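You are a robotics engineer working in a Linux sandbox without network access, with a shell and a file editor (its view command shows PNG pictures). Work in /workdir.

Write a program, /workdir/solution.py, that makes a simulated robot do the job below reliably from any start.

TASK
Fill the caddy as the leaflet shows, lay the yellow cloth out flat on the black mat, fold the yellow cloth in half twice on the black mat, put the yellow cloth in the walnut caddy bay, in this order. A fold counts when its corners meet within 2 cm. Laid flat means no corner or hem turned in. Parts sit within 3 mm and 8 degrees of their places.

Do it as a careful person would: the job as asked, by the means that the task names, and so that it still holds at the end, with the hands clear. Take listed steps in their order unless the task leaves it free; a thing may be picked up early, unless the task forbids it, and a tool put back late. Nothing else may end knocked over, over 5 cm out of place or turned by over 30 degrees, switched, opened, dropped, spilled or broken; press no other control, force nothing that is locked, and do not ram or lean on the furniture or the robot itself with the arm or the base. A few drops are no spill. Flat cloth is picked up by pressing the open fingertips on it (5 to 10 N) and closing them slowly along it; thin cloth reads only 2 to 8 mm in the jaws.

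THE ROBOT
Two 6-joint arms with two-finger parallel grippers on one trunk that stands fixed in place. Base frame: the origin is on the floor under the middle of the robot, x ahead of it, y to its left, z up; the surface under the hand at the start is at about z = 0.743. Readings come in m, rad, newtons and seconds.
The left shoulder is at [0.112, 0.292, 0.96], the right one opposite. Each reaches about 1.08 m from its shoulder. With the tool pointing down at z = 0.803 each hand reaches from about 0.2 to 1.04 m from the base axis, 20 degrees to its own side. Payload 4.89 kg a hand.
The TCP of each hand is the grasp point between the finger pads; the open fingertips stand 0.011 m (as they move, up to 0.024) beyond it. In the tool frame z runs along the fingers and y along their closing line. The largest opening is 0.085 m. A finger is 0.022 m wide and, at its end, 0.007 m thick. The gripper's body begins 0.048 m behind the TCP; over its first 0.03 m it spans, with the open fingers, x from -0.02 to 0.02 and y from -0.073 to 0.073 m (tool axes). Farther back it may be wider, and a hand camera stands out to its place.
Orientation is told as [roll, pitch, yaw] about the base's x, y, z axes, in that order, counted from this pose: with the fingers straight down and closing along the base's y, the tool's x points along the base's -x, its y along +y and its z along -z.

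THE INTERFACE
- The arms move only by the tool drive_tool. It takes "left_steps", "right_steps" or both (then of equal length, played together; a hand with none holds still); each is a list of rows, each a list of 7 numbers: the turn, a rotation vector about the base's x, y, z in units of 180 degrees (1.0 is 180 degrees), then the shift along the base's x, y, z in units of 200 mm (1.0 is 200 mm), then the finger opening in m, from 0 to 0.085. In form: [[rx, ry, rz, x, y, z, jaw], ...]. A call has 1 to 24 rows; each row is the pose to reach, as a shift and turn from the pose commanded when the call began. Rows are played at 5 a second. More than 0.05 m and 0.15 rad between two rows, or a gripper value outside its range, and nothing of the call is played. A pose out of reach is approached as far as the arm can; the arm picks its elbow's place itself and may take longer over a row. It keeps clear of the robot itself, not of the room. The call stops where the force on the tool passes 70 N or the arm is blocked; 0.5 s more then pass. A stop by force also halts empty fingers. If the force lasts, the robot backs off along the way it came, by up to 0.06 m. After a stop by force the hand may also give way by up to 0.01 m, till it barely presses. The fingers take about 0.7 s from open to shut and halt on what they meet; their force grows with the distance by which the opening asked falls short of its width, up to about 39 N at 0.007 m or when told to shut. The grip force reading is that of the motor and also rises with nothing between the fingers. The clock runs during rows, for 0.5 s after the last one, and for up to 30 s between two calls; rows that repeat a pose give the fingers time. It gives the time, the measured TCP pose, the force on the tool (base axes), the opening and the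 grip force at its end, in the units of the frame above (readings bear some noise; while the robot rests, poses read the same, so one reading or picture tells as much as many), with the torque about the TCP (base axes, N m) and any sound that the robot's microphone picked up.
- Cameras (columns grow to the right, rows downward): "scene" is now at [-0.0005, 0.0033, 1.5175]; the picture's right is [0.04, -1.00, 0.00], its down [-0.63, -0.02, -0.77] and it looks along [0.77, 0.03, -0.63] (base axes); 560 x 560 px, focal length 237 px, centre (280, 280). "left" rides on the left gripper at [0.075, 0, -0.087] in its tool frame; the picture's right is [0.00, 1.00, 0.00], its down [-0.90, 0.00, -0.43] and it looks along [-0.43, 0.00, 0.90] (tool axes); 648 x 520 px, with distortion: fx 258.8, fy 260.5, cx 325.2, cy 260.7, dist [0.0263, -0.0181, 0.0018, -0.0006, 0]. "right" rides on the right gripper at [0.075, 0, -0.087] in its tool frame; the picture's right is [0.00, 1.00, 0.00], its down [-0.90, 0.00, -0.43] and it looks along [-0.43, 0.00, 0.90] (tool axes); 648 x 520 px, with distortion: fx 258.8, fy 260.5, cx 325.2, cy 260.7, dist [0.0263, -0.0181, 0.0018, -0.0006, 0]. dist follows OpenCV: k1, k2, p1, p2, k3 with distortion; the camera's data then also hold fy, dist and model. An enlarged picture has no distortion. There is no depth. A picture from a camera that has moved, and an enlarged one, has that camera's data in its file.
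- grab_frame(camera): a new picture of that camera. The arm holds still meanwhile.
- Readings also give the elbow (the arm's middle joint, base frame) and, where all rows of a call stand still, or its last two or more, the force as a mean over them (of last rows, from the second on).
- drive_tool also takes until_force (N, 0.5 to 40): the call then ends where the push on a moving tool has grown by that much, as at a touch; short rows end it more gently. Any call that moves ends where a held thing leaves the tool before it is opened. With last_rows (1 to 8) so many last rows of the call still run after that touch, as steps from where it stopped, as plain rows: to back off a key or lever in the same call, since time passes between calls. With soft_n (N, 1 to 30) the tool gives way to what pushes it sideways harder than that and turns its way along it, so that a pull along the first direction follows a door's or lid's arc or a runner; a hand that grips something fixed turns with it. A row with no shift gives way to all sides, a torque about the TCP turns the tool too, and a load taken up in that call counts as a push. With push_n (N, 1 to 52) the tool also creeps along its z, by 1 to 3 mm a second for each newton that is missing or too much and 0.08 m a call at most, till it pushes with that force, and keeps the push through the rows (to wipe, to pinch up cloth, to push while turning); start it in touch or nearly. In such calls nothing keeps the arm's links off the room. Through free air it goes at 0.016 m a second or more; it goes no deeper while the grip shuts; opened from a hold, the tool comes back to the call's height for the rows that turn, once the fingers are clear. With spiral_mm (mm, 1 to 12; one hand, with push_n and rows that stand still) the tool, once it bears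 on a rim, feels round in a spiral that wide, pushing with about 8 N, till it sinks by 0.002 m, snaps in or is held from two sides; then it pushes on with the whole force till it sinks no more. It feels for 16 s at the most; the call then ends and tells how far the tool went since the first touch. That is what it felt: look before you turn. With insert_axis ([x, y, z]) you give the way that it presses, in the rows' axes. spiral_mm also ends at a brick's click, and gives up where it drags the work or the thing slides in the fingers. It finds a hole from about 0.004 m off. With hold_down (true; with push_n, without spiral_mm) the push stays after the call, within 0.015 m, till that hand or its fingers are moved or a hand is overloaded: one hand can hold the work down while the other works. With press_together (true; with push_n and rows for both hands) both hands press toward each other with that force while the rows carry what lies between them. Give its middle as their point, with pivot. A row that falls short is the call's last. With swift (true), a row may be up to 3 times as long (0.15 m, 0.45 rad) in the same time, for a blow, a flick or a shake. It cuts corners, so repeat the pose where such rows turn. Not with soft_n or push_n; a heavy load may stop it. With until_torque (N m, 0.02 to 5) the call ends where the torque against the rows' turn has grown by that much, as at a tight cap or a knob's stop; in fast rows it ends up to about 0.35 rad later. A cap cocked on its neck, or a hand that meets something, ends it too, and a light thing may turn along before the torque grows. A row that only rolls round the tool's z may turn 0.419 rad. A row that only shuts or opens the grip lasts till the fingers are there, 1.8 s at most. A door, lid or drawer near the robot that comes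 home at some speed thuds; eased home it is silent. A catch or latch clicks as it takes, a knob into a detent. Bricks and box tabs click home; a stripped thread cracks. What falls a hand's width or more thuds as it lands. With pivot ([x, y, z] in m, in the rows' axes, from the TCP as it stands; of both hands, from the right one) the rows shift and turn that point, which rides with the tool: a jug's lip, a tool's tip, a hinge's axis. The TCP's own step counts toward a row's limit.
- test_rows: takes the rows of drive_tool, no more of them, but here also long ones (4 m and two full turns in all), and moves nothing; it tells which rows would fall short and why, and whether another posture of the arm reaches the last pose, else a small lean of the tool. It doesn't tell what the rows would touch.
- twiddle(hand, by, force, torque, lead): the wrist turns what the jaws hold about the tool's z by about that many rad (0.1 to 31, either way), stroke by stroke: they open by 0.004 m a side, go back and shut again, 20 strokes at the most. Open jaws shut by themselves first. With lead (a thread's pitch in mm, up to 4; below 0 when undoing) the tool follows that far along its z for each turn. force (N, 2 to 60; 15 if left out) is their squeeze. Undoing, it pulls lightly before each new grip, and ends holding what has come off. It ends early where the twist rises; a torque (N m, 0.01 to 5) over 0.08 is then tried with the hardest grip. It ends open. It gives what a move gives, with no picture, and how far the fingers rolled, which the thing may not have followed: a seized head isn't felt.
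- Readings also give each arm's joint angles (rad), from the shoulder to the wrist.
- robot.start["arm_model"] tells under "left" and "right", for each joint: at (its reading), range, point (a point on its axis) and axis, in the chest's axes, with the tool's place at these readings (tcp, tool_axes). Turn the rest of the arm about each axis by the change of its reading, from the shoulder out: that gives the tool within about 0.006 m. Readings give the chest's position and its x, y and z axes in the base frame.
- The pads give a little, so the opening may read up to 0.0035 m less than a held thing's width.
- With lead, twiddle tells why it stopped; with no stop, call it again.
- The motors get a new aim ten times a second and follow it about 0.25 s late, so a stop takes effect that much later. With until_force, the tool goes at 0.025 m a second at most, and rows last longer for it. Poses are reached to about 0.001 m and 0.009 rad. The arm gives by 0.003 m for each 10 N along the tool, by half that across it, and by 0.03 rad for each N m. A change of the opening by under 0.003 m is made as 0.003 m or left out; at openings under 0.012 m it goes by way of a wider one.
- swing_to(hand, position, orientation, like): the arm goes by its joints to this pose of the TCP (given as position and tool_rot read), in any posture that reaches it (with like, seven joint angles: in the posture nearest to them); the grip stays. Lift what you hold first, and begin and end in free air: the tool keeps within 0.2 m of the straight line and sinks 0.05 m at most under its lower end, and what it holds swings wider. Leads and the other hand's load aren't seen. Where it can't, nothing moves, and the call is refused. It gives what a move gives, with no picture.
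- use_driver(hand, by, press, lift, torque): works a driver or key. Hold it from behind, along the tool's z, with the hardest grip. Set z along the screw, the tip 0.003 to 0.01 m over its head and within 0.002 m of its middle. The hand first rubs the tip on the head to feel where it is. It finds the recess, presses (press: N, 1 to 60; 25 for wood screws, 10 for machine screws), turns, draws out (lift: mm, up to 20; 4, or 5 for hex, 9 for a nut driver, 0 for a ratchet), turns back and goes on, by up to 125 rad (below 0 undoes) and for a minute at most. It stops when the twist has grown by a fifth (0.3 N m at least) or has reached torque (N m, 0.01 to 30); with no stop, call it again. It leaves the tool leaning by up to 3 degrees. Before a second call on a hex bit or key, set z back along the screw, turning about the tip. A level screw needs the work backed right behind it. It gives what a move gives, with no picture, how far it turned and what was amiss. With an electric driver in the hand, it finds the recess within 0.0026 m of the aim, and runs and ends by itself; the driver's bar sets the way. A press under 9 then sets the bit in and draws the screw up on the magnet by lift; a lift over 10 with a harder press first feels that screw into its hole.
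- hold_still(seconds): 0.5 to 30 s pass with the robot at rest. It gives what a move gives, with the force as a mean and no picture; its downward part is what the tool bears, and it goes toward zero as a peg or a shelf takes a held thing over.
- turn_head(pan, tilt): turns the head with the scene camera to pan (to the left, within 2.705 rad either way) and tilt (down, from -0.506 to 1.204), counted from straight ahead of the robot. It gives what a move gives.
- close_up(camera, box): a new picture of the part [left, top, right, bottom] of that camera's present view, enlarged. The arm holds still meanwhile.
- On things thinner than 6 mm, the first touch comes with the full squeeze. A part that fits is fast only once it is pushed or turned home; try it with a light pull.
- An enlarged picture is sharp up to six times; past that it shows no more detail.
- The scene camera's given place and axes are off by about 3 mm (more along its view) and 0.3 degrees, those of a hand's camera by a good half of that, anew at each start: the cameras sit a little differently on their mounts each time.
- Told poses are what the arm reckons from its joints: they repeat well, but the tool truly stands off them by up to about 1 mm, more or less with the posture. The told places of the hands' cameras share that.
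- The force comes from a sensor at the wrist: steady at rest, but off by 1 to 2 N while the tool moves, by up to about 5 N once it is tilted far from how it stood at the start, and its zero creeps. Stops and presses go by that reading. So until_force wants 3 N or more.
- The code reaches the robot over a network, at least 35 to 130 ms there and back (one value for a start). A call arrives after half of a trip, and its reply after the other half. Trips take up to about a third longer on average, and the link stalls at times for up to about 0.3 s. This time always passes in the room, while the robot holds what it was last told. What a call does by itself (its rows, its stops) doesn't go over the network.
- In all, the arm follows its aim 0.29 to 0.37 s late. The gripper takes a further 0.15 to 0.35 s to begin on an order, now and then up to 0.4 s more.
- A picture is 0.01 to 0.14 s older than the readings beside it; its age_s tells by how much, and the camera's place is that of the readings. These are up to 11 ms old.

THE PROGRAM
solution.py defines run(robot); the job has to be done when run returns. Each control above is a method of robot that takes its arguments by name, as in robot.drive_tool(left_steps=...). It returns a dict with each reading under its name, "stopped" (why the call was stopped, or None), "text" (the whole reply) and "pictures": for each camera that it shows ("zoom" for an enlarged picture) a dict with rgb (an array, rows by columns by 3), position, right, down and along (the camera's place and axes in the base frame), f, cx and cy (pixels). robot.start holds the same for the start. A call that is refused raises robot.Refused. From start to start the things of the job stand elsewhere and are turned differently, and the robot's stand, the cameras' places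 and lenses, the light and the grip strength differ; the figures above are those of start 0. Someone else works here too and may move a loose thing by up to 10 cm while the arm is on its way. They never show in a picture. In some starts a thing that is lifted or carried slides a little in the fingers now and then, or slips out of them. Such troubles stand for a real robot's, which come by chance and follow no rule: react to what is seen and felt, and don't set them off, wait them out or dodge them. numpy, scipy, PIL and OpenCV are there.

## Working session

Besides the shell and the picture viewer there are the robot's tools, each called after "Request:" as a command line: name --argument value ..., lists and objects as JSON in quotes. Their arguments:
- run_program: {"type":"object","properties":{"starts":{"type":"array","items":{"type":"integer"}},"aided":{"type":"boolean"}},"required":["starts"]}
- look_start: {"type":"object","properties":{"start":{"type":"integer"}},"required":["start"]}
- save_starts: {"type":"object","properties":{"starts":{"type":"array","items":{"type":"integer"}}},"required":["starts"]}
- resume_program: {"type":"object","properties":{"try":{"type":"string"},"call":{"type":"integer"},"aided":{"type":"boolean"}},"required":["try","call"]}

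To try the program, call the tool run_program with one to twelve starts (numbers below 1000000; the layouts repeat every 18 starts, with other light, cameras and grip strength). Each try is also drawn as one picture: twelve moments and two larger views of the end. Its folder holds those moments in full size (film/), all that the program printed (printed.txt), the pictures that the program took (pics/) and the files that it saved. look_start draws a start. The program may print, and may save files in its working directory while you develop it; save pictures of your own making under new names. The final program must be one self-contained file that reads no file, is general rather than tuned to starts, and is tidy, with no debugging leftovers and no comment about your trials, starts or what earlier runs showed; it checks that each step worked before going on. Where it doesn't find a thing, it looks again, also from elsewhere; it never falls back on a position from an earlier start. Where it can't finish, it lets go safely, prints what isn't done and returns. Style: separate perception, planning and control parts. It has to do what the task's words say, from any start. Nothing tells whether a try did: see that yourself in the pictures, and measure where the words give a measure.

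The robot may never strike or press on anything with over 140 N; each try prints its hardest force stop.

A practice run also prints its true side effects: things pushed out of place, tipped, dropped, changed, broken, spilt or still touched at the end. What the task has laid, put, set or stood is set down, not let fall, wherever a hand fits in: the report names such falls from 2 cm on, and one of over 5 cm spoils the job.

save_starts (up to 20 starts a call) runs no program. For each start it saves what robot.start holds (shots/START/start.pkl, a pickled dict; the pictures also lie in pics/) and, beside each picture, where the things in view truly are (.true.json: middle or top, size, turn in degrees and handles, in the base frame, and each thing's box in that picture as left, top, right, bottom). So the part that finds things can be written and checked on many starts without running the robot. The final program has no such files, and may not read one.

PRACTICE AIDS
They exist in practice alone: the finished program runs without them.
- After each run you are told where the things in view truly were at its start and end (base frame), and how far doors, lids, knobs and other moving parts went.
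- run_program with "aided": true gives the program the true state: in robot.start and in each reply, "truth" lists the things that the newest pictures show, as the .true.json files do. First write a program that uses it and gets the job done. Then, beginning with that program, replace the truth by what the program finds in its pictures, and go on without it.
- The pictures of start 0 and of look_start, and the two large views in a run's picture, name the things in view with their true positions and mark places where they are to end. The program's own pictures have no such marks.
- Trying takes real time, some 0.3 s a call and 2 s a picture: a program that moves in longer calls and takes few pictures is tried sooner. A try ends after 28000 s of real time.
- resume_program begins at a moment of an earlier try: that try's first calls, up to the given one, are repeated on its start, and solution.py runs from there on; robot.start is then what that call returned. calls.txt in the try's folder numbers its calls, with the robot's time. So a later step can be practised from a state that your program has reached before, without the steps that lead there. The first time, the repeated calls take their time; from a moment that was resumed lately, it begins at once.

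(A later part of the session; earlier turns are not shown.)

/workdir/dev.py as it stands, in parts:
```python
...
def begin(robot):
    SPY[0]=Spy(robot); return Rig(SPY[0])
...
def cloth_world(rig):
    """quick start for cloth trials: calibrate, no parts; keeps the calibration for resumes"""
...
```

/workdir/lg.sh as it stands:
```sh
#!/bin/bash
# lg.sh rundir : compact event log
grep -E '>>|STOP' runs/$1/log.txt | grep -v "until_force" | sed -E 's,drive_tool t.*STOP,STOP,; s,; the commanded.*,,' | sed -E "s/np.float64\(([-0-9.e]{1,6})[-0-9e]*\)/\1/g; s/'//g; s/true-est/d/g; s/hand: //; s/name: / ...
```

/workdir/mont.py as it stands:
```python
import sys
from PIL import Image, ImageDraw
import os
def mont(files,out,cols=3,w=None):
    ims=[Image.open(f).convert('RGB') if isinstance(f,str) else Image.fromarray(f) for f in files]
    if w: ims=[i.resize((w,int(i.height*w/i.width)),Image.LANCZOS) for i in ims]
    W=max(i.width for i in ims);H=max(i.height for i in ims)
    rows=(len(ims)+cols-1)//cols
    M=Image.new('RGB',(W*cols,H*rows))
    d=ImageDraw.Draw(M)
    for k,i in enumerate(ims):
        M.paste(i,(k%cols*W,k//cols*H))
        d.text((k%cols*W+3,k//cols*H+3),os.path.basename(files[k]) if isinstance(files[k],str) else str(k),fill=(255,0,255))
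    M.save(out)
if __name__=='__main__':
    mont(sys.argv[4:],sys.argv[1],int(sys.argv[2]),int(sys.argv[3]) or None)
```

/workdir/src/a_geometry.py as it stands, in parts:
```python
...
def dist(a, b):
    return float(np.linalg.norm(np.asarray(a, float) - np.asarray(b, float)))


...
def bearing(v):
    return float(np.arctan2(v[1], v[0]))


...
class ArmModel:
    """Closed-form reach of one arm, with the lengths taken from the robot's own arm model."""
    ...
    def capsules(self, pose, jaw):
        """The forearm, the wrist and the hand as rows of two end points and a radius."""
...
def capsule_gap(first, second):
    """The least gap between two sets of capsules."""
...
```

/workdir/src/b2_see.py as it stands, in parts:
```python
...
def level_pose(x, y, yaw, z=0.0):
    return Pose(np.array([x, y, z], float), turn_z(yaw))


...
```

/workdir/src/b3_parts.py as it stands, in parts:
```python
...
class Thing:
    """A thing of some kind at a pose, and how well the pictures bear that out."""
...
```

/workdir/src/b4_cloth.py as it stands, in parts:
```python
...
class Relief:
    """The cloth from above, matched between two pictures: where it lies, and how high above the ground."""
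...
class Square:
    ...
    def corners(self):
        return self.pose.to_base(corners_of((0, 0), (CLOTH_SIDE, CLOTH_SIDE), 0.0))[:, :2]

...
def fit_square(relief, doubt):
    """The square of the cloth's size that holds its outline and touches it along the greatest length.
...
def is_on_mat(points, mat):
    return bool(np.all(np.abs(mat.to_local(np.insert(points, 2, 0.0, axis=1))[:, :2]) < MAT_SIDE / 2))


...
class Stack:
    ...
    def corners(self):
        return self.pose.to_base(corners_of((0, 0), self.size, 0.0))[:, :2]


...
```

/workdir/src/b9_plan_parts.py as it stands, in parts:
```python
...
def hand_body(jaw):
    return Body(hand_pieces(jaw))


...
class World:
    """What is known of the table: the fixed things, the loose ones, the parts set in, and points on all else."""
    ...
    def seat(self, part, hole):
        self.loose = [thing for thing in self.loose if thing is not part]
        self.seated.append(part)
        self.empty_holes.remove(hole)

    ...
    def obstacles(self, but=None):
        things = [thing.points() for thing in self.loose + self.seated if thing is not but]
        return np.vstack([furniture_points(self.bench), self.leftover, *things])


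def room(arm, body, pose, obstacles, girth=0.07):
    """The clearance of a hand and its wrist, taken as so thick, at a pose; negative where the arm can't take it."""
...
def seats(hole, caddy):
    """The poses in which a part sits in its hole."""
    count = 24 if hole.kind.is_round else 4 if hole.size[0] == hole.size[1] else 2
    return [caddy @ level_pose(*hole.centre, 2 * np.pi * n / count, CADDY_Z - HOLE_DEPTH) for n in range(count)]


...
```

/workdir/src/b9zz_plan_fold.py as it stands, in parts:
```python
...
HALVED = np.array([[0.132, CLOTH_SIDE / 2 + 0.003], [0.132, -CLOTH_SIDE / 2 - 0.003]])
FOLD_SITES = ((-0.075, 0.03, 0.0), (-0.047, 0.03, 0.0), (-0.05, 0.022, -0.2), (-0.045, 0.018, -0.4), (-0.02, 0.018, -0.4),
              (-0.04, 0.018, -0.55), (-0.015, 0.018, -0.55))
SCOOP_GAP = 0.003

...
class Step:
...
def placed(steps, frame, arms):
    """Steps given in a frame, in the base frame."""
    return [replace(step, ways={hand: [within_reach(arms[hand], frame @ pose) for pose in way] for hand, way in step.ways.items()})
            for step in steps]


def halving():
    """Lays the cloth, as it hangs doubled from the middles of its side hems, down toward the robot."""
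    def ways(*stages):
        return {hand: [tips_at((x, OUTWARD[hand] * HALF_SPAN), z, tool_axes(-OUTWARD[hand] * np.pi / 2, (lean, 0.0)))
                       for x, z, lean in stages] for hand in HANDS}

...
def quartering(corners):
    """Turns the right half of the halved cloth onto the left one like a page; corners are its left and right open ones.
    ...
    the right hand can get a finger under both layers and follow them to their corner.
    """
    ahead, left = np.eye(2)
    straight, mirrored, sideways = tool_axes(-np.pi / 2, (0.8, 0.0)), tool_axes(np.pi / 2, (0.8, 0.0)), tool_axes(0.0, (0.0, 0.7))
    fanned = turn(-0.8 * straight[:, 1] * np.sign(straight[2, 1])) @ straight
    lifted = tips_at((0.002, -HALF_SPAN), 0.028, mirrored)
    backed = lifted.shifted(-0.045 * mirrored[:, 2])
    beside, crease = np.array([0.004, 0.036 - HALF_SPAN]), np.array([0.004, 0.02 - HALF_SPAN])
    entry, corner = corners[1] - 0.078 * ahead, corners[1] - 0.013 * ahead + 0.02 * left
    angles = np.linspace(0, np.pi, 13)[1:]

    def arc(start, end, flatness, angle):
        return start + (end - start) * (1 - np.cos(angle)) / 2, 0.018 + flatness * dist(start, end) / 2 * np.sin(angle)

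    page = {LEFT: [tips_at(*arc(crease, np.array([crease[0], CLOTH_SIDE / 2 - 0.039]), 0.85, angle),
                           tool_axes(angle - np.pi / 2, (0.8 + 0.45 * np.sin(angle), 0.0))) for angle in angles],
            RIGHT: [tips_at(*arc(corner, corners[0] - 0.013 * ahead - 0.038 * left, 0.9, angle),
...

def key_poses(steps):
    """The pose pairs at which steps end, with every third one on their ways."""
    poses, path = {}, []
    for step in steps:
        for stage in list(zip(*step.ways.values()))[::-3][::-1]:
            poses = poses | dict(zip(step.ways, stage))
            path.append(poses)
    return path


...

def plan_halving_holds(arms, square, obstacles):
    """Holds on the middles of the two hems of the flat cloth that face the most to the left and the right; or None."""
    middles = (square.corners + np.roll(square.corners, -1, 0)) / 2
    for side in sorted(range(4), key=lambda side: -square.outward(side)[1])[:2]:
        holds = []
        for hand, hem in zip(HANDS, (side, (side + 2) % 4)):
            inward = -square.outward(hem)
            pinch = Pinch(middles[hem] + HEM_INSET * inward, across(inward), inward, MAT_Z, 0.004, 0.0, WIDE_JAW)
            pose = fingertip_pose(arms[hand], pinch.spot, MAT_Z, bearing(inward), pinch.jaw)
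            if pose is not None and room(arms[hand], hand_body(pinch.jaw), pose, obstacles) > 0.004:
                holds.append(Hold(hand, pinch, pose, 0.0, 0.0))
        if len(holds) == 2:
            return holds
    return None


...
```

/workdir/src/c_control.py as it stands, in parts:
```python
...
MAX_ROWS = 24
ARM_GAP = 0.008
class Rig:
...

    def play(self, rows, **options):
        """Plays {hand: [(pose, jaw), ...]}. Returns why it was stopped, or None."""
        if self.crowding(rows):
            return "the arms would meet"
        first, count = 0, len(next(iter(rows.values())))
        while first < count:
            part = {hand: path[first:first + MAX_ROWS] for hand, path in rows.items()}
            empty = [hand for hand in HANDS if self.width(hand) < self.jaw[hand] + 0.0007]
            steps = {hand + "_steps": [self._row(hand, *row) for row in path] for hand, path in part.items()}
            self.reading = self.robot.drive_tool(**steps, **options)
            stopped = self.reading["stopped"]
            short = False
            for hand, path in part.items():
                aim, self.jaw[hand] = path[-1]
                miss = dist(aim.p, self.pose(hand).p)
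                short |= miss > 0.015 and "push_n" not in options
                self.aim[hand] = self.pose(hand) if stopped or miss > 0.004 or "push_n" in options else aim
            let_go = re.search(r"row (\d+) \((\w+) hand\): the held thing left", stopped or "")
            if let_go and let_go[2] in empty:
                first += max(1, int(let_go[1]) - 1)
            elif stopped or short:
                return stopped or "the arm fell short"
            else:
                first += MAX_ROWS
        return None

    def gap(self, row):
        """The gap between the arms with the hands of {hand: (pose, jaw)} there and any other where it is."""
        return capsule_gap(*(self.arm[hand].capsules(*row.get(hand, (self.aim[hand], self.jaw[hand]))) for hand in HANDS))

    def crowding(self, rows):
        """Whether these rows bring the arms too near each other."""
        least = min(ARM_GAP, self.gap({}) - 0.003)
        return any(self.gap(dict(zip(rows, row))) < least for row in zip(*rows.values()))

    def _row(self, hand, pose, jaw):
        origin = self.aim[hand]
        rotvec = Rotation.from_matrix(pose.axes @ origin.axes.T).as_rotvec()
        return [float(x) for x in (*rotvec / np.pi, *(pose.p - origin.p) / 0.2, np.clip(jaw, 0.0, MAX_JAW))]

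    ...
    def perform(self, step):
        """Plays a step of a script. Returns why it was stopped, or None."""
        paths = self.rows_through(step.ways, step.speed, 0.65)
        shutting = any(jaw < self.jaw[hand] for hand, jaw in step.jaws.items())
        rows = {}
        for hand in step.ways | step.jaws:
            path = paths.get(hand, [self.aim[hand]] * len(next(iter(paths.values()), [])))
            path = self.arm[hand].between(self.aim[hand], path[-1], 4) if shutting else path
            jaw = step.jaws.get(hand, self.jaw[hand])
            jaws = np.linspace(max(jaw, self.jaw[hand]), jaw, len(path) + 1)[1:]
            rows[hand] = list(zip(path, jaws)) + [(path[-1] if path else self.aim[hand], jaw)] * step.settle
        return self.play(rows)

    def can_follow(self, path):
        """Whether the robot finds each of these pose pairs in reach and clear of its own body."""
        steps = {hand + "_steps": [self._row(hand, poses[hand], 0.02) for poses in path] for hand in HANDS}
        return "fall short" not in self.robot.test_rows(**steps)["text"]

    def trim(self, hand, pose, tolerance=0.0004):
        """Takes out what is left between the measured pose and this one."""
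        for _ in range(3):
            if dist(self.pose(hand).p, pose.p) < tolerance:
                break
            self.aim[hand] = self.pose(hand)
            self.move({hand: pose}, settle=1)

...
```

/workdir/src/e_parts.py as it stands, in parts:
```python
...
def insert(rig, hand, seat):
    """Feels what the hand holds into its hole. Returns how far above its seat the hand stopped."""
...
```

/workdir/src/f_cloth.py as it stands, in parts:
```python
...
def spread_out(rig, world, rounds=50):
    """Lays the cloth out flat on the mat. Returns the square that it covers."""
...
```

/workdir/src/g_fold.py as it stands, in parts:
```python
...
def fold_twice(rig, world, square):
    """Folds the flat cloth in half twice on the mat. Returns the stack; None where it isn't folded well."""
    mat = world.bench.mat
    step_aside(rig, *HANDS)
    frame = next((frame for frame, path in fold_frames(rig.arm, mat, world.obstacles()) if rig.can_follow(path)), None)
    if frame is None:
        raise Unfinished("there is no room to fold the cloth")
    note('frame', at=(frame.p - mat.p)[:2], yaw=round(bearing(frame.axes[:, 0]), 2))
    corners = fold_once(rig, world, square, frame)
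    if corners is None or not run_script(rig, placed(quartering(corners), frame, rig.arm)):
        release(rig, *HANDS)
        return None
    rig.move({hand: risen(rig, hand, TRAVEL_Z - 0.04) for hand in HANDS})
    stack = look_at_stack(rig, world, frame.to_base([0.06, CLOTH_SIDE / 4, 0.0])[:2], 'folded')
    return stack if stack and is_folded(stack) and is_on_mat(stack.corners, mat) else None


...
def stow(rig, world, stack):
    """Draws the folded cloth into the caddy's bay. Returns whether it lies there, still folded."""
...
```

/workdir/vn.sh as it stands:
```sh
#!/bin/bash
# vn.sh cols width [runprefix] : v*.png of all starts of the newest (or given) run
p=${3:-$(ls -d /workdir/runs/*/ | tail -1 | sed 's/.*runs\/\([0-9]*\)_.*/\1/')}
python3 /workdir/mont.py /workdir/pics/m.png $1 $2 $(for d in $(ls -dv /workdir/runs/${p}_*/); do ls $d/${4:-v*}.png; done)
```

Request:
run_program --starts '[8,9,0]' --aided true

```text
start 8: the program ran to its end; ended at 6 s after 17 calls; force stops 0; side effects: none; picture: runs/052_start8/film.png
truly, at the start (base frame, m): table oil bottle middle [0.582, 0.193, 0.784], turned -130.0 degrees; wood soap bottle middle [0.822, 0.211, 0.78], turned -160.0 degrees; touch up pen middle [0.672, 0.354, 0.792], turned -78.0 degrees; cork block middle [0.798, 0.331, 0.763], turned -123.0 degrees; wax tin middle [0.746, 0.197, 0.758], turned -132.0 degrees; wax applicator middle [0.789, 0.426, 0.765], turned -138.0 degrees; filler stick middle [0.712, 0.256, 0.766], turned -99.0 degrees; filler stick middle [0.671, 0.19, 0.766], turned 4.0 degrees; filler stick middle [0.579, 0.269, 0.766], turned 42.0 degrees; yellow cloth middle [0.397, 0.36, 0.76], its own corners [[0.347, 0.349, 0.741], [0.418, 0.287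, 0.741], [0.34, 0.303, 0.752], [0.419, 0.488, 0.741]], 24% lying open; black mat top [0.512, -0.035, 0.743], turned -90.0 degrees; walnut caddy bay top [0.451, -0.355, 0.746], turned -90.0 degrees; pen holder middle [0.607, 0.341, 0.752], turned -78.0 degrees; leaflet middle [0.828, -0.119, 0.873], turned -97.0 degrees; walnut caddy middle [0.507, -0.355, 0.757], turned -90.0 degrees
truly, at the end (base frame, m): table oil bottle middle [0.582, 0.193, 0.784], turned -130.0 degrees; wood soap bottle middle [0.822, 0.211, 0.78], turned -160.0 degrees; touch up pen middle [0.672, 0.354, 0.792], turned -78.0 degrees; cork block middle [0.798, 0.331, 0.763], turned -123.0 degrees; wax tin middle [0.746, 0.197, 0.758], turned -132.0 degrees; wax applicator middle [0.789, 0.426, 0.765], turned -138.0 degrees; filler stick middle [0.712, 0.256, 0.766], turned -99.0 degrees; filler stick middle [0.671, 0.19, 0.766], turned 4.0 degrees; filler stick middle [0.579, 0.269, 0.766], turned 42.0 degrees; yellow cloth middle [0.397, 0.36, 0.76], its own corners [[0.347, 0.349, 0.741], [0.418, 0.287, 0.741], [0.34, 0.303, 0.752], [0.419, 0.488, 0.741]], 24% lying open; black mat top [0.512, -0.035, 0.743], turned -90.0 degrees; walnut caddy bay top [0.451, -0.355, 0.746], turned -90.0 degrees; walnut caddy middle [0.507, -0.355, 0.757], turned -90.0 degrees; pen holder middle [0.607, 0.341, 0.752], turned -78.0 degrees

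start 9: the program ran to its end; ended at 4 s after 6 calls; force stops 0; side effects: none; picture: runs/052_start9/film.png
truly, at the start (base frame, m): table oil bottle middle [0.969, 0.293, 0.784], turned 84.0 degrees; wood soap bottle middle [0.787, 0.509, 0.78], turned 154.0 degrees; touch up pen middle [1.017, 0.445, 0.792], turned -85.0 degrees; cork block middle [1.065, 0.285, 0.763], turned 70.0 degrees; wax tin middle [0.834, 0.245, 0.758], turned -10.0 degrees; wax applicator middle [0.86, 0.351, 0.765], turned 169.0 degrees; filler stick middle [0.902, 0.287, 0.766], turned -119.0 degrees; filler stick middle [0.772, 0.278, 0.766], turned -164.0 degrees; yellow cloth middle [0.683, 0.343, 0.76], its own corners [[0.629, 0.346, 0.741], [0.673, 0.242, 0.741], [0.626, 0.295, 0.759], [0.711, 0.46, 0.741]], 22% lying open; black mat top [0.812, 0.015, 0.743], turned -90.0 degrees; walnut caddy bay top [0.751, -0.305, 0.746], turned -90.0 degrees; pen holder middle [0.951, 0.439, 0.752], turned -85.0 degrees
truly, at the end (base frame, m): table oil bottle middle [0.969, 0.293, 0.784], turned 84.0 degrees; wood soap bottle middle [0.787, 0.509, 0.78], turned 154.0 degrees; touch up pen middle [1.017, 0.445, 0.792], turned -85.0 degrees; cork block middle [1.065, 0.285, 0.763], turned 70.0 degrees; wax tin middle [0.834, 0.245, 0.758], turned -10.0 degrees; wax applicator middle [0.86, 0.351, 0.765], turned 169.0 degrees; filler stick middle [0.916, 0.251, 0.766], turned -59.0 degrees; filler stick middle [0.902, 0.287, 0.766], turned -119.0 degrees; filler stick middle [0.772, 0.278, 0.766], turned -164.0 degrees; yellow cloth middle [0.683, 0.343, 0.76], its own corners [[0.629, 0.346, 0.741], [0.673, 0.242, 0.741], [0.626, 0.295, 0.759], [0.711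, 0.46, 0.741]], 22% lying open; black mat top [0.812, 0.015, 0.743], turned -90.0 degrees; walnut caddy bay top [0.751, -0.305, 0.746], turned -90.0 degrees

start 0: the program ran to its end; ended at 4 s after 6 calls; force stops 0; side effects: none; picture: runs/052_start0/film.png
truly, at the start (base frame, m): table oil bottle middle [0.774, 0.377, 0.784], turned -178.0 degrees; wood soap bottle middle [0.806, 0.225, 0.78], turned -103.0 degrees; touch up pen middle [0.813, 0.435, 0.792], turned -90.0 degrees; cork block middle [0.894, 0.285, 0.763], turned 140.0 degrees; wax tin middle [0.736, 0.256, 0.758], turned 47.0 degrees; wax applicator middle [0.879, 0.463, 0.765], turned 92.0 degrees; filler stick middle [0.839, 0.501, 0.766], turned -176.0 degrees; filler stick middle [0.669, 0.337, 0.766], turned -126.0 degrees; filler stick middle [0.958, 0.379, 0.766], turned -73.0 degrees; yellow cloth middle [0.576, 0.372, 0.762], its own corners [[0.529, 0.411, 0.741], [0.563, 0.317, 0.741], [0.535, 0.358, 0.789], [0.609, 0.491, 0.741]], 20% lying open; black mat top [0.662, 0.015, 0.743], turned -90.0 degrees; walnut caddy bay top [0.601, -0.305, 0.746], turned -90.0 degrees; pen holder middle [0.747, 0.435, 0.752], turned -90.0 degrees; walnut caddy middle [0.657, -0.305, 0.757], turned -90.0 degrees
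truly, at the end (base frame, m): table oil bottle middle [0.774, 0.377, 0.784], turned -178.0 degrees; wood soap bottle middle [0.806, 0.225, 0.78], turned -103.0 degrees; touch up pen middle [0.813, 0.435, 0.792], turned -90.0 degrees; cork block middle [0.894, 0.285, 0.763], turned 140.0 degrees; wax tin middle [0.736, 0.256, 0.758], turned 47.0 degrees; wax applicator middle [0.879, 0.463, 0.765], turned 92.0 degrees; filler stick middle [0.839, 0.501, 0.766], turned -176.0 degrees; filler stick middle [0.669, 0.337, 0.766], turned -126.0 degrees; filler stick middle [0.958, 0.379, 0.766], turned -73.0 degrees; yellow cloth middle [0.576, 0.372, 0.762], its own corners [[0.529, 0.411, 0.741], [0.563, 0.317, 0.741], [0.535, 0.358, 0.789], [0.609, 0.491, 0.741]], 20% lying open; black mat top [0.662, 0.015, 0.743], turned -90.0 degrees; walnut caddy bay top [0.601, -0.305, 0.746], turned -90.0 degrees; pen holder middle [0.747, 0.435, 0.752], turned -90.0 degrees; walnut caddy middle [0.657, -0.305, 0.757], turned -90.0 degrees
```

```bash
cd /workdir; for k in 8 9 0; do ./lg.sh 052_start$k 300; done
```

```text
-0.045 0.025 0 (0.008, 13, right) (0.0, 19, right) left hand would fall short: row 5, 6, 7, 8, 9, 16, 17 (row 5: the arm would meet the robots body; short by 0.1 m and 0.454 rad; another posture of the arm reaches the last pose)
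-0.045 0.025 -0.1 (0.004, 13, right) (0.0, 19, right) left hand would fall short: row 5, 6, 7, 8, 9, 16, 17 (row 5: the arm would meet the robots body; short by 0.102 m and 0.454 rad; another posture of the arm reaches the last pose)
-0.045 0.025 -0.2 (0.002, 13, right) (0.0, 19, right) left hand would fall short: row 5, 6, 7, 8, 9, 16, 17, 18, 19 (row 5: the arm would meet the robots body; short by 0.101 m and 0.471 rad; another posture of the arm reaches the last pose)
-0.045 0.025 -0.3 (0.001, 13, right) (0.0, 19, right) left hand would fall short: row 15, 16, 17, 18, 19, 20 (row 15: the arm would meet the robots body; short by 0.007 m and 0.087 rad; another posture of the arm reaches the last pose)
-0.02 0.025 0 (0.002, 13, right) (0.0, 19, right) left hand would fall short: row 5, 6, 7, 8, 16, 17 (row 5: the arm would meet the robots body; short by 0.101 m and 0.454 rad; another posture of the arm reaches the last pose)
-0.02 0.025 -0.1 (0.004, 13, right) (0.0, 19, right) left hand would fall short: row 5, 16, 17, 18 (row 5: the arm would meet the robots body; short by 0.082 m and 0.367 rad; another posture of the arm reaches the last pose)
-0.02 0.025 -0.2 (0.002, 13, right) (0.0, 19, right) left hand would fall short: row 16, 17, 18, 19 (row 16: the arm would meet the robots body; short by 0.083 m and 0.873 rad; another posture of the arm reaches the last pose)
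-0.02 0.025 -0.3 (0.001, 13, right) (0.0, 19, right) left hand would fall short: row 15, 16, 17, 18, 19, 20 (row 15: the arm would meet the robots body; short by 0.008 m and 0.105 rad; another posture of the arm reaches the last pose)
0.0 0.025 0 (-0.001, 13, right) (0.0, 19, right) left hand would fall short: row 16, 17 (row 16: the arm would meet the robots body; short by 0.021 m and 0.209 rad; another posture of the arm reaches the last pose)
0.0 0.025 -0.1 (0.002, 13, right) (0.0, 19, right) left hand would fall short: row 16, 17 (row 16: the arm would meet the robots body; short by 0.033 m and 0.332 rad; another posture of the arm reaches the last pose)
0.0 0.025 -0.2 (0.002, 13, right) (0.0, 19, right) left hand would fall short: row 16, 17 (row 16: the arm would meet the robots body; short by 0.043 m and 0.436 rad; another posture of the arm reaches the last pose)
0.0 0.025 -0.3 (0.001, 13, right) (0.0, 19, right) left hand would fall short: row 16, 17 (row 16: the arm would meet the robots body; short by 0.081 m and 0.838 rad; another posture of the arm reaches the last pose)
0.02 0.025 0 (-0.001, 13, right) (0.0, 19, right) every row is in reach
0.02 0.025 -0.1 (-0.005, 13, right) (0.0, 19, right) every row is in reach
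0.02 0.025 -0.2 (0.002, 13, right) (0.0, 19, right) every row is in reach
0.02 0.025 -0.3 (0.001, 13, right) (0.0, 19, right) every row is in reach
-0.06 0.03 0 (0.011, 13, right) (0.2, 19, right) every row is in reach
-0.085 0.025 0 (0.009, 13, right) (0.12, 19, right) every row is in reach
-0.1 0.015 0 (0.003, 13, right) (0.04, 19, right) every row is in reach
-0.1 0.005 0 (-0.002, 13, right) (0.04, 19, right) every row is in reach
-0.04 0.03 0 (0.011, 13, right) (0.279, 19, right) every row is in reach
-0.06 0.03 0 (0.01, 13, right) (0.0, 19, right) every row is in reach
-0.085 0.025 0 (0.008, 13, right) (0.0, 19, right) every row is in reach
-0.1 0.015 0 (0.002, 13, right) (0.0, 19, right) every row is in reach
-0.1 0.005 0 (-0.003, 13, right) (0.0, 19, right) every row is in reach
-0.04 0.03 0 (0.01, 13, right) (0.0, 19, right) every row is in reach
```

```bash
cd /workdir; python3 - <<'E'
p='/workdir/src/b9zz_plan_fold.py'; s=open(p).read()
a=s.index('FOLD_SITES ='); b=s.index('SCOOP_GAP')
s=s[:a]+"FOLD_SITES = ((-0.12, 0.025), (-0.14, 0.022), (-0.158, 0.015), (-0.095, 0.025), (-0.07, 0.028), (-0.04, 0.028), (-0.025, 0.028))\n"+s[b:]
a=s.index('def key_poses'); b=s.index('def plan_halving_holds')
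s=s[:a]+'''def stages_of(steps):
    """The {hand: (pose, jaw)} that steps pass through."""
    poses, jaws, stages = {}, dict.fromkeys(HANDS, 0.0), []
    for step in steps:
        jaws |= step.jaws
        for stage in zip(*step.ways.values()):
            poses |= zip(step.ways, stage)
            stages.append({hand: (poses[hand], jaws[hand]) for hand in HANDS})
    return stages


def fold_frames(arms, mat, obstacles):
    """The frames in which both folds can be made clear of the things, each with its stages, the handiest first."""
    found, script = [], halving() + quartering(HALVED)
    for site in FOLD_SITES:
        frame = mat @ level_pose(*site, 0.0)
        stages = stages_of(placed(script, frame, arms))
        if all(room(arms[hand], hand_body(jaw), pose, obstacles, girth=0.055) > 0.003
               for stage in stages for hand, (pose, jaw) in stage.items()):
            leaning = max(dist(stage[hand][0].axes[:, 2], frame.axes @ wanted[hand][0].axes[:, 2])
                          for stage, wanted in zip(stages, stages_of(script)) for hand in HANDS)
            found.append((round(leaning, 2), frame, stages))
    return [option[1:] for option in sorted(found, key=lambda option: option[0])]


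'''+s[b:]
open(p,'w').write(s)
p='/workdir/src/c_control.py'; s=open(p).read()
a=s.index('    def can_follow'); b=s.index('    def trim')
s=s[:a]+'''    def can_follow(self, stages):
        """Whether the robot finds these {hand: (pose, jaw)} in reach and clear of its own body."""
        picks = np.unique(np.linspace(0, len(stages) - 1, MAX_ROWS).round().astype(int))
        steps = {hand + "_steps": [self._row(hand, *stages[n][hand]) for n in picks] for hand in HANDS}
        return "fall short" not in self.robot.test_rows(**steps)["text"]

'''+s[b:]
open(p,'w').write(s)
p='/workdir/src/g_fold.py'; s=open(p).read()
s=s.replace("frame for frame, path in fold_frames(rig.arm, mat, world.obstacles()) if rig.can_follow(path)","frame for frame, stages in fold_frames(rig.arm, mat, world.obstacles()) if rig.can_follow(stages)")
open(p,'w').write(s)
p='/workdir/src/b4_cloth.py'; s=open(p).read()
s=s.replace("[:, :2]) < MAT_SIDE / 2))","[:, :2]) < MAT_SIDE / 2 + 0.002))")
open(p,'w').write(s)
E
cat > t_fold.py <<'E'
from dev import *
import pickle
for k in (0,4,8,9):
    st=pickle.load(open(f'shots/{k}/start.pkl','rb')); chest=np.array(st['chest position']); arms={h:ArmModel(st['arm_model'][h],chest) for h in HANDS}
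    b,_,_=pickle.load(open(f'pics/cal_{k}.pkl','rb')); w=World(b)
    for hole in HOLES: w.seat(Thing(hole.kind,seats(hole,b.caddy)[0]),hole)
    obs=w.obstacles(); t=time.time(); F=fold_frames(arms,b.mat,obs); print(k,b.mat.p,bearing(b.mat.axes[:,0]),time.time()-t)
    for frame,S in F:
        R=[(room(arms[h],hand_body(j),p,obs,0.055),i,h) for i,P in enumerate(S) for h,(p,j) in P.items()]
        G=[(capsule_gap(*(arms[h].capsules(*P[h]) for h in HANDS)),i) for i,P in enumerate(S)]
        f=lambda t:(round(float(t[0]),3),*t[1:])
        print('  ',(frame.p-b.mat.p).round(3),len(S),'room',f(min(R)),'gap',f(min(G)),f(min(G[18:])))
E
python3 t_fold.py
cat > solution.py <<'E'
import sys; sys.path.insert(0,'/workdir')
from dev import *
def run(robot):
    g=begin(robot); w=cloth_world(g)
    try:
        st=fold_twice(g,w,spread_out(g,w,16))
        print('folded',st is not None)
        if st: print('stowed',stow(g,w,st))
    except Unfinished as e: print(e)
E
```

```text
0 [0.6631 0.0139 0.    ] -0.0012399977272764826 0.5620620250701904
   [-0.12   0.025  0.   ] 33 room (0.008, 14, 'right') gap (0.009, 15) (0.02, 30)
   [-0.14   0.022  0.   ] 33 room (0.007, 14, 'right') gap (0.009, 15) (0.02, 30)
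   [-0.158  0.015  0.   ] 33 room (0.003, 14, 'right') gap (0.009, 15) (0.02, 30)
   [-0.095  0.025  0.   ] 33 room (0.008, 14, 'right') gap (0.009, 15) (0.02, 30)
   [-0.07   0.028  0.   ] 33 room (0.005, 18, 'right') gap (0.009, 15) (0.02, 30)
   [-0.04   0.028  0.   ] 33 room (0.005, 18, 'right') gap (0.009, 15) (0.02, 30)
   [-0.025  0.028  0.   ] 33 room (0.005, 18, 'right') gap (0.009, 15) (0.015, 31)
4 [0.7619 0.0654 0.    ] 0.0002795867327173378 0.7400376796722412
   [-0.158  0.015  0.   ] 33 room (0.003, 14, 'right') gap (0.009, 15) (0.015, 31)
   [-0.14   0.022  0.   ] 33 room (0.007, 14, 'right') gap (0.009, 15) (0.01, 31)
   [-0.12   0.025  0.   ] 33 room (0.009, 14, 'right') gap (-0.0, 31) (-0.0, 31)
   [-0.095  0.025  0.   ] 33 room (0.009, 14, 'right') gap (-0.009, 31) (-0.009, 31)
   [-0.07   0.028  0.   ] 33 room (0.006, 18, 'right') gap (-0.017, 31) (-0.017, 31)
   [-0.04   0.028  0.   ] 33 room (0.006, 18, 'right') gap (-0.023, 31) (-0.023, 31)
   [-0.025  0.028  0.   ] 33 room (0.006, 18, 'right') gap (-0.023, 31) (-0.023, 31)
8 [ 0.5117 -0.0359  0.    ] 0.0009960312535344186 0.5893406867980957
   [-0.04   0.028  0.   ] 33 room (0.006, 18, 'right') gap (0.009, 15) (0.02, 30)
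   [-0.025  0.028  0.   ] 33 room (0.006, 18, 'right') gap (0.009, 15) (0.02, 30)
   [-0.07   0.028  0.   ] 33 room (0.006, 18, 'right') gap (0.009, 15) (0.02, 30)
   [-0.095  0.025  0.   ] 33 room (0.009, 14, 'right') gap (0.009, 15) (0.02, 30)
   [-0.12   0.025  0.   ] 33 room (0.009, 14, 'right') gap (0.009, 15) (0.02, 30)
   [-0.14   0.022  0.   ] 33 room (0.007, 14, 'right') gap (0.009, 15) (0.02, 30)
   [-0.158  0.015  0.   ] 33 room (0.004, 14, 'right') gap (0.009, 15) (0.02, 30)
9 [0.8117 0.0158 0.    ] -0.0027460444663409945 0.8266026973724365
   [-0.158  0.015  0.   ] 33 room (0.004, 14, 'right') gap (0.009, 15) (0.015, 31)
   [-0.14   0.022  0.   ] 33 room (0.008, 14, 'right') gap (0.005, 31) (0.005, 31)
   [-0.12   0.025  0.   ] 33 room (0.009, 14, 'right') gap (-0.005, 31) (-0.005, 31)
   [-0.095  0.025  0.   ] 33 room (0.009, 14, 'right') gap (-0.014, 31) (-0.014, 31)
   [-0.07   0.028  0.   ] 33 room (0.007, 18, 'right') gap (-0.021, 31) (-0.021, 31)
   [-0.04   0.028  0.   ] 33 room (0.007, 18, 'right') gap (-0.023, 31) (-0.023, 31)
   [-0.025  0.028  0.   ] 33 room (0.007, 14, 'right') gap (-0.023, 31) (-0.023, 31)
```

```bash
cd /workdir; python3 - <<'E'
p='/workdir/src/b9zz_plan_fold.py'; s=open(p).read()
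s=s.replace("entry, corner = corners[1] - 0.078 * ahead, ","entry, corner = np.array([0.054, corners[1, 1]]), ")
s=s.replace('''girth=0.055) > 0.003
               for stage in stages for hand, (pose, jaw) in stage.items()):''','''girth=0.055) > 0.002
               for stage in stages for hand, (pose, jaw) in stage.items()) and all(
                capsule_gap(*(arms[hand].capsules(*stage[hand]) for hand in HANDS)) > 0.004 for stage in stages):''')
open(p,'w').write(s)
p='/workdir/src/c_control.py'; s=open(p).read()
s=s.replace("def play(self, rows, **options):","def play(self, rows, least_gap=ARM_GAP, **options):").replace("if self.crowding(rows):","if self.crowding(rows, least_gap):")
s=s.replace("def crowding(self, rows):","def crowding(self, rows, least_gap):").replace("least = min(ARM_GAP, self.gap({}) - 0.003)","least = min(least_gap, self.gap({}) - 0.003)")
s=s.replace("        return self.play(rows)\n","        return self.play(rows, least_gap=0.001)\n")
open(p,'w').write(s)
E
python3 t_fold.py | head -3
```

```text
0 [0.6631 0.0139 0.    ] -0.0012399977272764826 0.641533613204956
   [-0.12   0.025  0.   ] 33 room (0.008, 14, 'right') gap (0.009, 15) (0.02, 30)
   [-0.14   0.022  0.   ] 33 room (0.007, 14, 'right') gap (0.009, 15) (0.02, 30)
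```

Request:
resume_program --try "051_start0" --call 150 --aided true

```text
start 0: the program ran to its end; ended at 465 s after 54 calls; force stops 0; side effects: none; picture: runs/053_start0/film.png
truly, at the start (base frame, m): table oil bottle middle [0.774, 0.377, 0.784], turned -178.0 degrees; wood soap bottle middle [0.806, 0.225, 0.78], turned -103.0 degrees; touch up pen middle [0.813, 0.435, 0.792], turned -90.0 degrees; cork block middle [0.894, 0.285, 0.763], turned 140.0 degrees; wax tin middle [0.736, 0.256, 0.758], turned 47.0 degrees; wax applicator middle [0.879, 0.463, 0.765], turned 92.0 degrees; filler stick middle [0.839, 0.501, 0.766], turned -176.0 degrees; filler stick middle [0.669, 0.337, 0.766], turned -126.0 degrees; filler stick middle [0.958, 0.379, 0.766], turned -73.0 degrees; yellow cloth middle [0.576, 0.372, 0.762], its own corners [[0.529, 0.411, 0.741], [0.563, 0.317, 0.741], [0.535, 0.358, 0.789], [0.609, 0.491, 0.741]], 20% lying open; black mat top [0.662, 0.015, 0.743], turned -90.0 degrees; walnut caddy bay top [0.601, -0.305, 0.746], turned -90.0 degrees; pen holder middle [0.747, 0.435, 0.752], turned -90.0 degrees; walnut caddy middle [0.657, -0.305, 0.757], turned -90.0 degrees
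truly, at the end (base frame, m): table oil bottle middle [0.774, 0.377, 0.784], turned -178.0 degrees; wood soap bottle middle [0.806, 0.225, 0.78], turned -103.0 degrees; touch up pen middle [0.813, 0.435, 0.792], turned -90.0 degrees; cork block middle [0.894, 0.285, 0.763], turned 140.0 degrees; wax tin middle [0.736, 0.256, 0.758], turned 47.0 degrees; wax applicator middle [0.879, 0.463, 0.765], turned 92.0 degrees; filler stick middle [0.839, 0.501, 0.766], turned -176.0 degrees; filler stick middle [0.669, 0.337, 0.766], turned -126.0 degrees; yellow cloth middle [0.6, -0.305, 0.75], its own corners [[0.681, -0.223, 0.747], [0.654, -0.229, 0.748], [0.652, -0.246, 0.748], [0.68, -0.237, 0.747]], 28% lying open; black mat top [0.662, 0.015, 0.743], turned -90.0 degrees; walnut caddy bay top [0.601, -0.305, 0.746], turned -90.0 degrees; walnut caddy middle [0.657, -0.305, 0.757], turned -90.0 degrees; pen holder middle [0.747, 0.435, 0.752], turned -90.0 degrees
folded True
stowed True
```

```bash
cd /workdir; ./lg.sh 053_start0 220; ./vn.sh 3 1100
```

```text
0 flat 1.04 [] {gaps: [2, 2, 3, 3]} @ 6
frame {at: array([-0.12 , 0.0251]), yaw: -0.0}
pinch {w: [(left, 0.0019, 4.9, 0.0), (right, 0.0019, 5.7, 0.0)]}
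halved {d: array([-11., -2.]), true: [array([115., 150.]), array([149., 152.])]} spread 299: 29,-122,1 -2,-119,2 -5,175,8 29,177,2 @ 16
halved {d: array([-6., 14.]), true: [array([ 149., -147.]), array([ 118., -144.])]} spread 299: 29,-122,1 -2,-119,2 -5,175,8 29,177,2 @ 17
1 folded 0.26 [] {stack: (array([159., 155.]), 0.91, 0.035)} spread 57: 15,128,6 -14,177,13 -14,157,1 19,158,1 @ 40
plough {w: 0.0027}
2 stowed 0.26 [] {stack: (array([162., 147.]), 0.96, 0.021)} spread 37: 18,-237,4 -9,-243,5 -11,-260,5 17,-251,4 @ 50
```

View /workdir/pics/m.png

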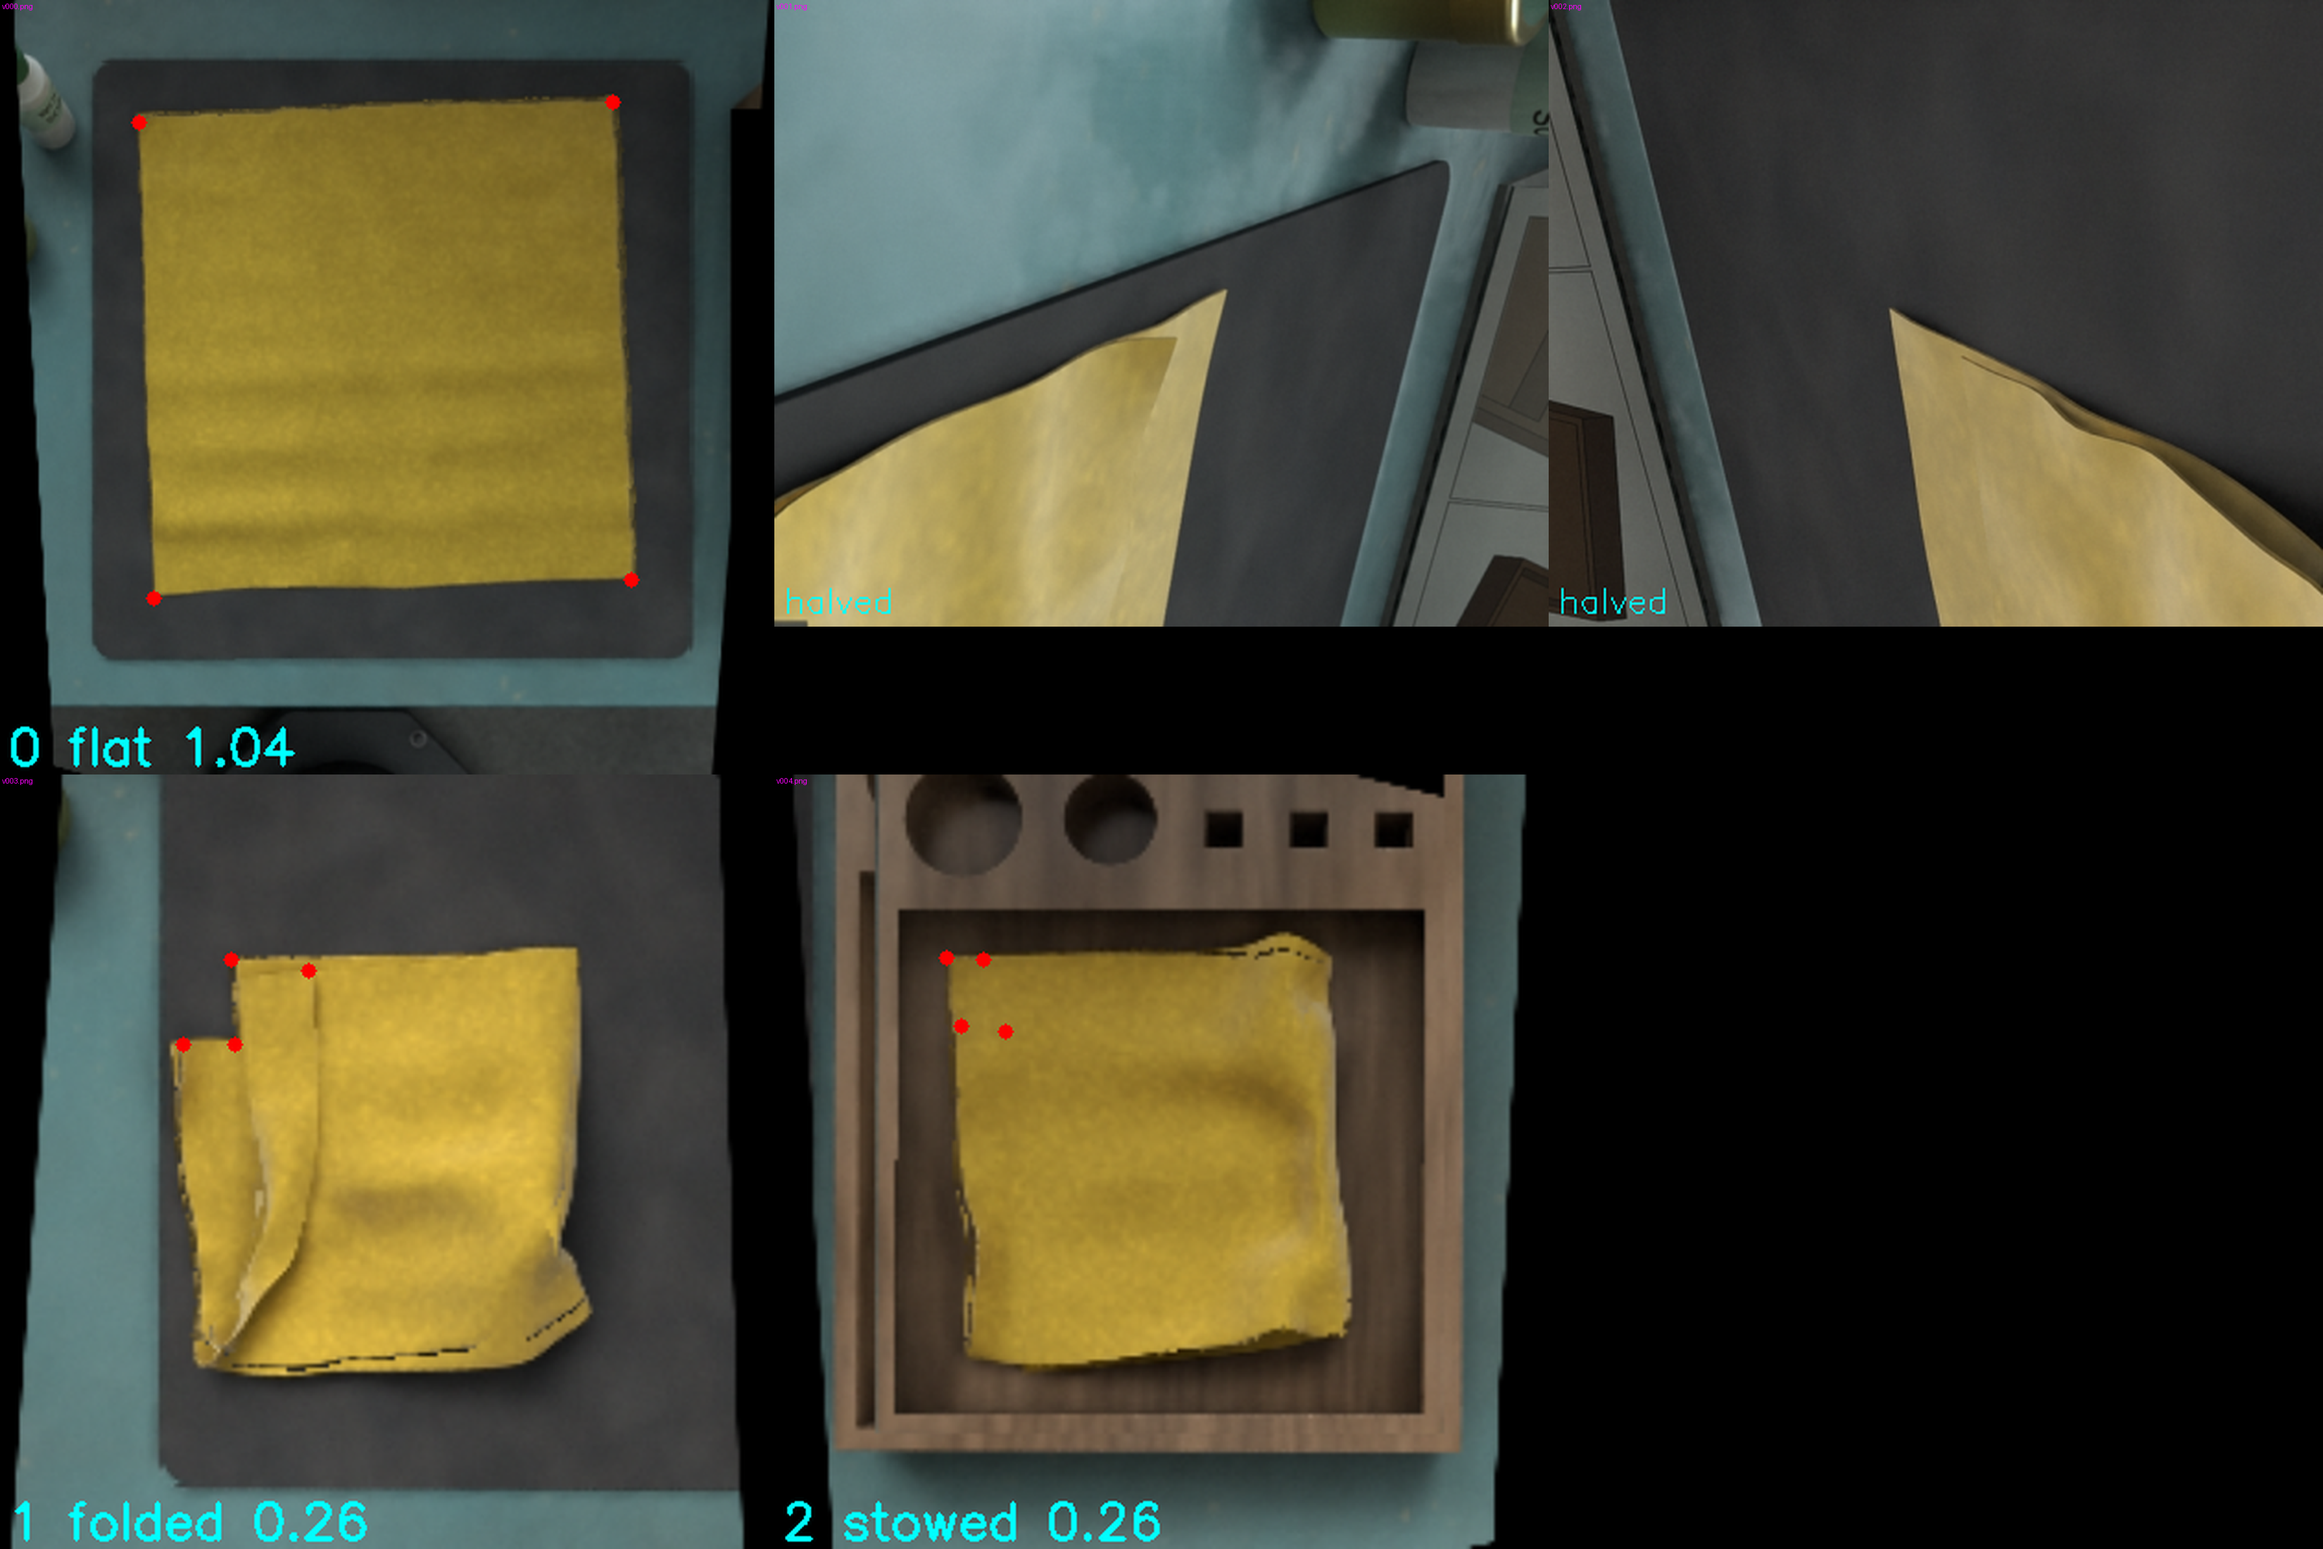

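```bash
cd /workdir; sed -n 1,22p runs/053_start0/log.txt | cut -c1-330; python3 - <<'E'
import sys; sys.path.insert(0,'/workdir')
from dev import *
views,c,h,b,cl=pickle.load(open('runs/053_start0/n000_flat.pkl','rb'))
r=Relief(views,b,c,h); s=fit_square(r,np.zeros(2)); print(s.corners); print(np.array(cl['own_corners']))
E
```

```text
#1 drive_tool real 2.4 t=351.3 {} | left n=14 [0.4795, 0.5, 1.0602] [-0.003, 0.0, 0.003] w=0.0851 g=0.0 F=[0.4, 0.0, -0.1]
#2 close_up real 0.7 t=None {'camera': 'scene', 'box': [102, 140, 468, 506]}
#3 drive_tool real 2.1 t=355.0 {} | left n=14 [0.6, -0.0024, 1.1073] [0.129, 0.0, -1.565] w=0.0851 g=0.1 F=[0.8, 0.4, -0.3]
#4 close_up real 0.7 t=None {'camera': 'left', 'box': [136, 0, 489, 284]}
#5 drive_tool real 1.1 t=356.9 {} | left n=5 [0.6954, -0.0023, 1.1074] [-0.133, -0.002, -1.566] w=0.0851 g=0.0 F=[0.1, 0.4, 0.6]
#6 close_up real 0.7 t=None {'camera': 'left', 'box': [157, 1, 509, 284]}
>> 0 flat 1.04 [] {'gaps': [2, 2, 3, 3]}  @ 6
#7 drive_tool real 2.5 t=361.5 {} | left n=14 [0.4792, 0.4998, 1.0604] [-0.005, -0.004, 0.004] w=0.0851 g=0.0 F=[0.5, 0.0, 0.5]
#8 test_rows real 0.9 t=None {} every row is in reach
>> frame {'at': array([-0.12  ,  0.0251]), 'yaw': -0.0}
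#9 drive_tool real 2.6 t=367.5 {} | left n=17 [0.6676, 0.15, 0.7878] [-0.002, -0.003, -1.529] w=0.0521 g=0.1 F=[0.2, 0.0, 0.3] | right n=17 [0.6783, -0.1154, 0.7876] [0.0, 0.002, 1.611] w=0.0524 g=0.0 F=[0.4, 0.6, -0.2]
#10 drive_tool real 1.0 t=368.7 {} | left n=2 [0.668, 0.1505, 0.7717] [-0.002, -0.003, -1.527] w=0.0521 g=0.1 F=[0.2, -0.1, 0.6] | right n=2 [0.6784, -0.1154, 0.7714] [-0.002, 0.0, 1.611] w=0.0524 g=0.0 F=[0.2, -0.5, -0.2]
#11 drive_tool real 12.4 t=374.7 {'push_n': 7} | left n=13 [0.6683, 0.1503, 0.7683] [-0.002, 0.0, -1.525] w=0.0019 g=36.5 F=[-1.0, 0.8, 7.0] | right n=13 [0.6792, -0.1155, 0.7691] [-0.002, -0.003, 1.609] w=0.0019 g=27.0 F=[0.7, -1.6, 7.6]
>> pinch {'w': [('left', 0.0019, np.float64(4.9), 0.0), ('right', 0.0019, np.float64(5.7), 0.0)]}
#12 drive_tool real 3.1 t=375.8 {} | left n=2 [0.6673, 0.1504, 0.7947] [-0.004, 0.002, -1.525] w=0.0019 g=36.4 F=[0.0, 0.0, -0.1] | right n=2 [0.6777, -0.1158, 0.7947] [0.003, -0.002, 1.609] w=0.0019 g=27.5 F=[1.0, -0.5, -0.6]
#13 drive_tool real 6.8 t=378.6 {} | left n=10 [0.6673, 0.1513, 0.933] [-0.004, 0.0, -1.534] w=0.0019 g=36.8 F=[0.4, -0.1, 0.3] | right n=10 [0.6782, -0.1164, 0.9371] [0.003, -0.002, 1.609] w=0.0019 g=27.1 F=[0.2, -0.4, -0.4]
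#14 drive_tool real 4.8 t=381.0 {} | left n=8 [0.7673, 0.1726, 0.9331] [0.002, 0.002, -1.572] w=0.0019 g=36.8 F=[0.6, -0.3, 0.3] | right n=8 [0.7683, -0.0953, 0.9372] [-0.004, 0.0, 1.574] w=0.0019 g=26.9 F=[0.5, 0.0, -0.2]
#15 drive_tool real 14.6 t=385.1 {} | left n=17 [0.5255, 0.1734, 0.7721] [0.803, 0.0, -1.578] w=0.0019 g=36.4 F=[1.5, -2.8, -2.5] | right n=17 [0.5264, -0.0949, 0.7766] [-0.803, 0.004, 1.573] w=0.0019 g=27.4 F=[1.6, -0.8, -0.1]
#16 close_up real 1.0 t=None {'camera': 'left', 'box': [331, 141, 505, 281]}
>> halved {'d': array([-11.,  -2.]), 'true': [array([115., 150.]), array([149., 152.])]} spread 299: 29,-122,1 -2,-119,2 -5,175,8 29,177,2 @ 16
#17 close_up real 1.2 t=None {'camera': 'right', 'box': [146, 146, 320, 285]}
>> halved {'d': array([-6., 14.]), 'true': [array([ 149., -147.]), array([ 118., -144.])]} spread 299: 29,-122,1 -2,-119,2 -5,175,8 29,177,2 @ 17
[[ 0.5313 -0.1356]
 [ 0.8261 -0.1243]
 [ 0.8148  0.1704]
 [ 0.52    0.1592]]
[[ 0.528 -0.134  0.744]
 [ 0.824 -0.122  0.744]
 [ 0.811  0.171  0.75 ]
 [ 0.517  0.162  0.744]]
```

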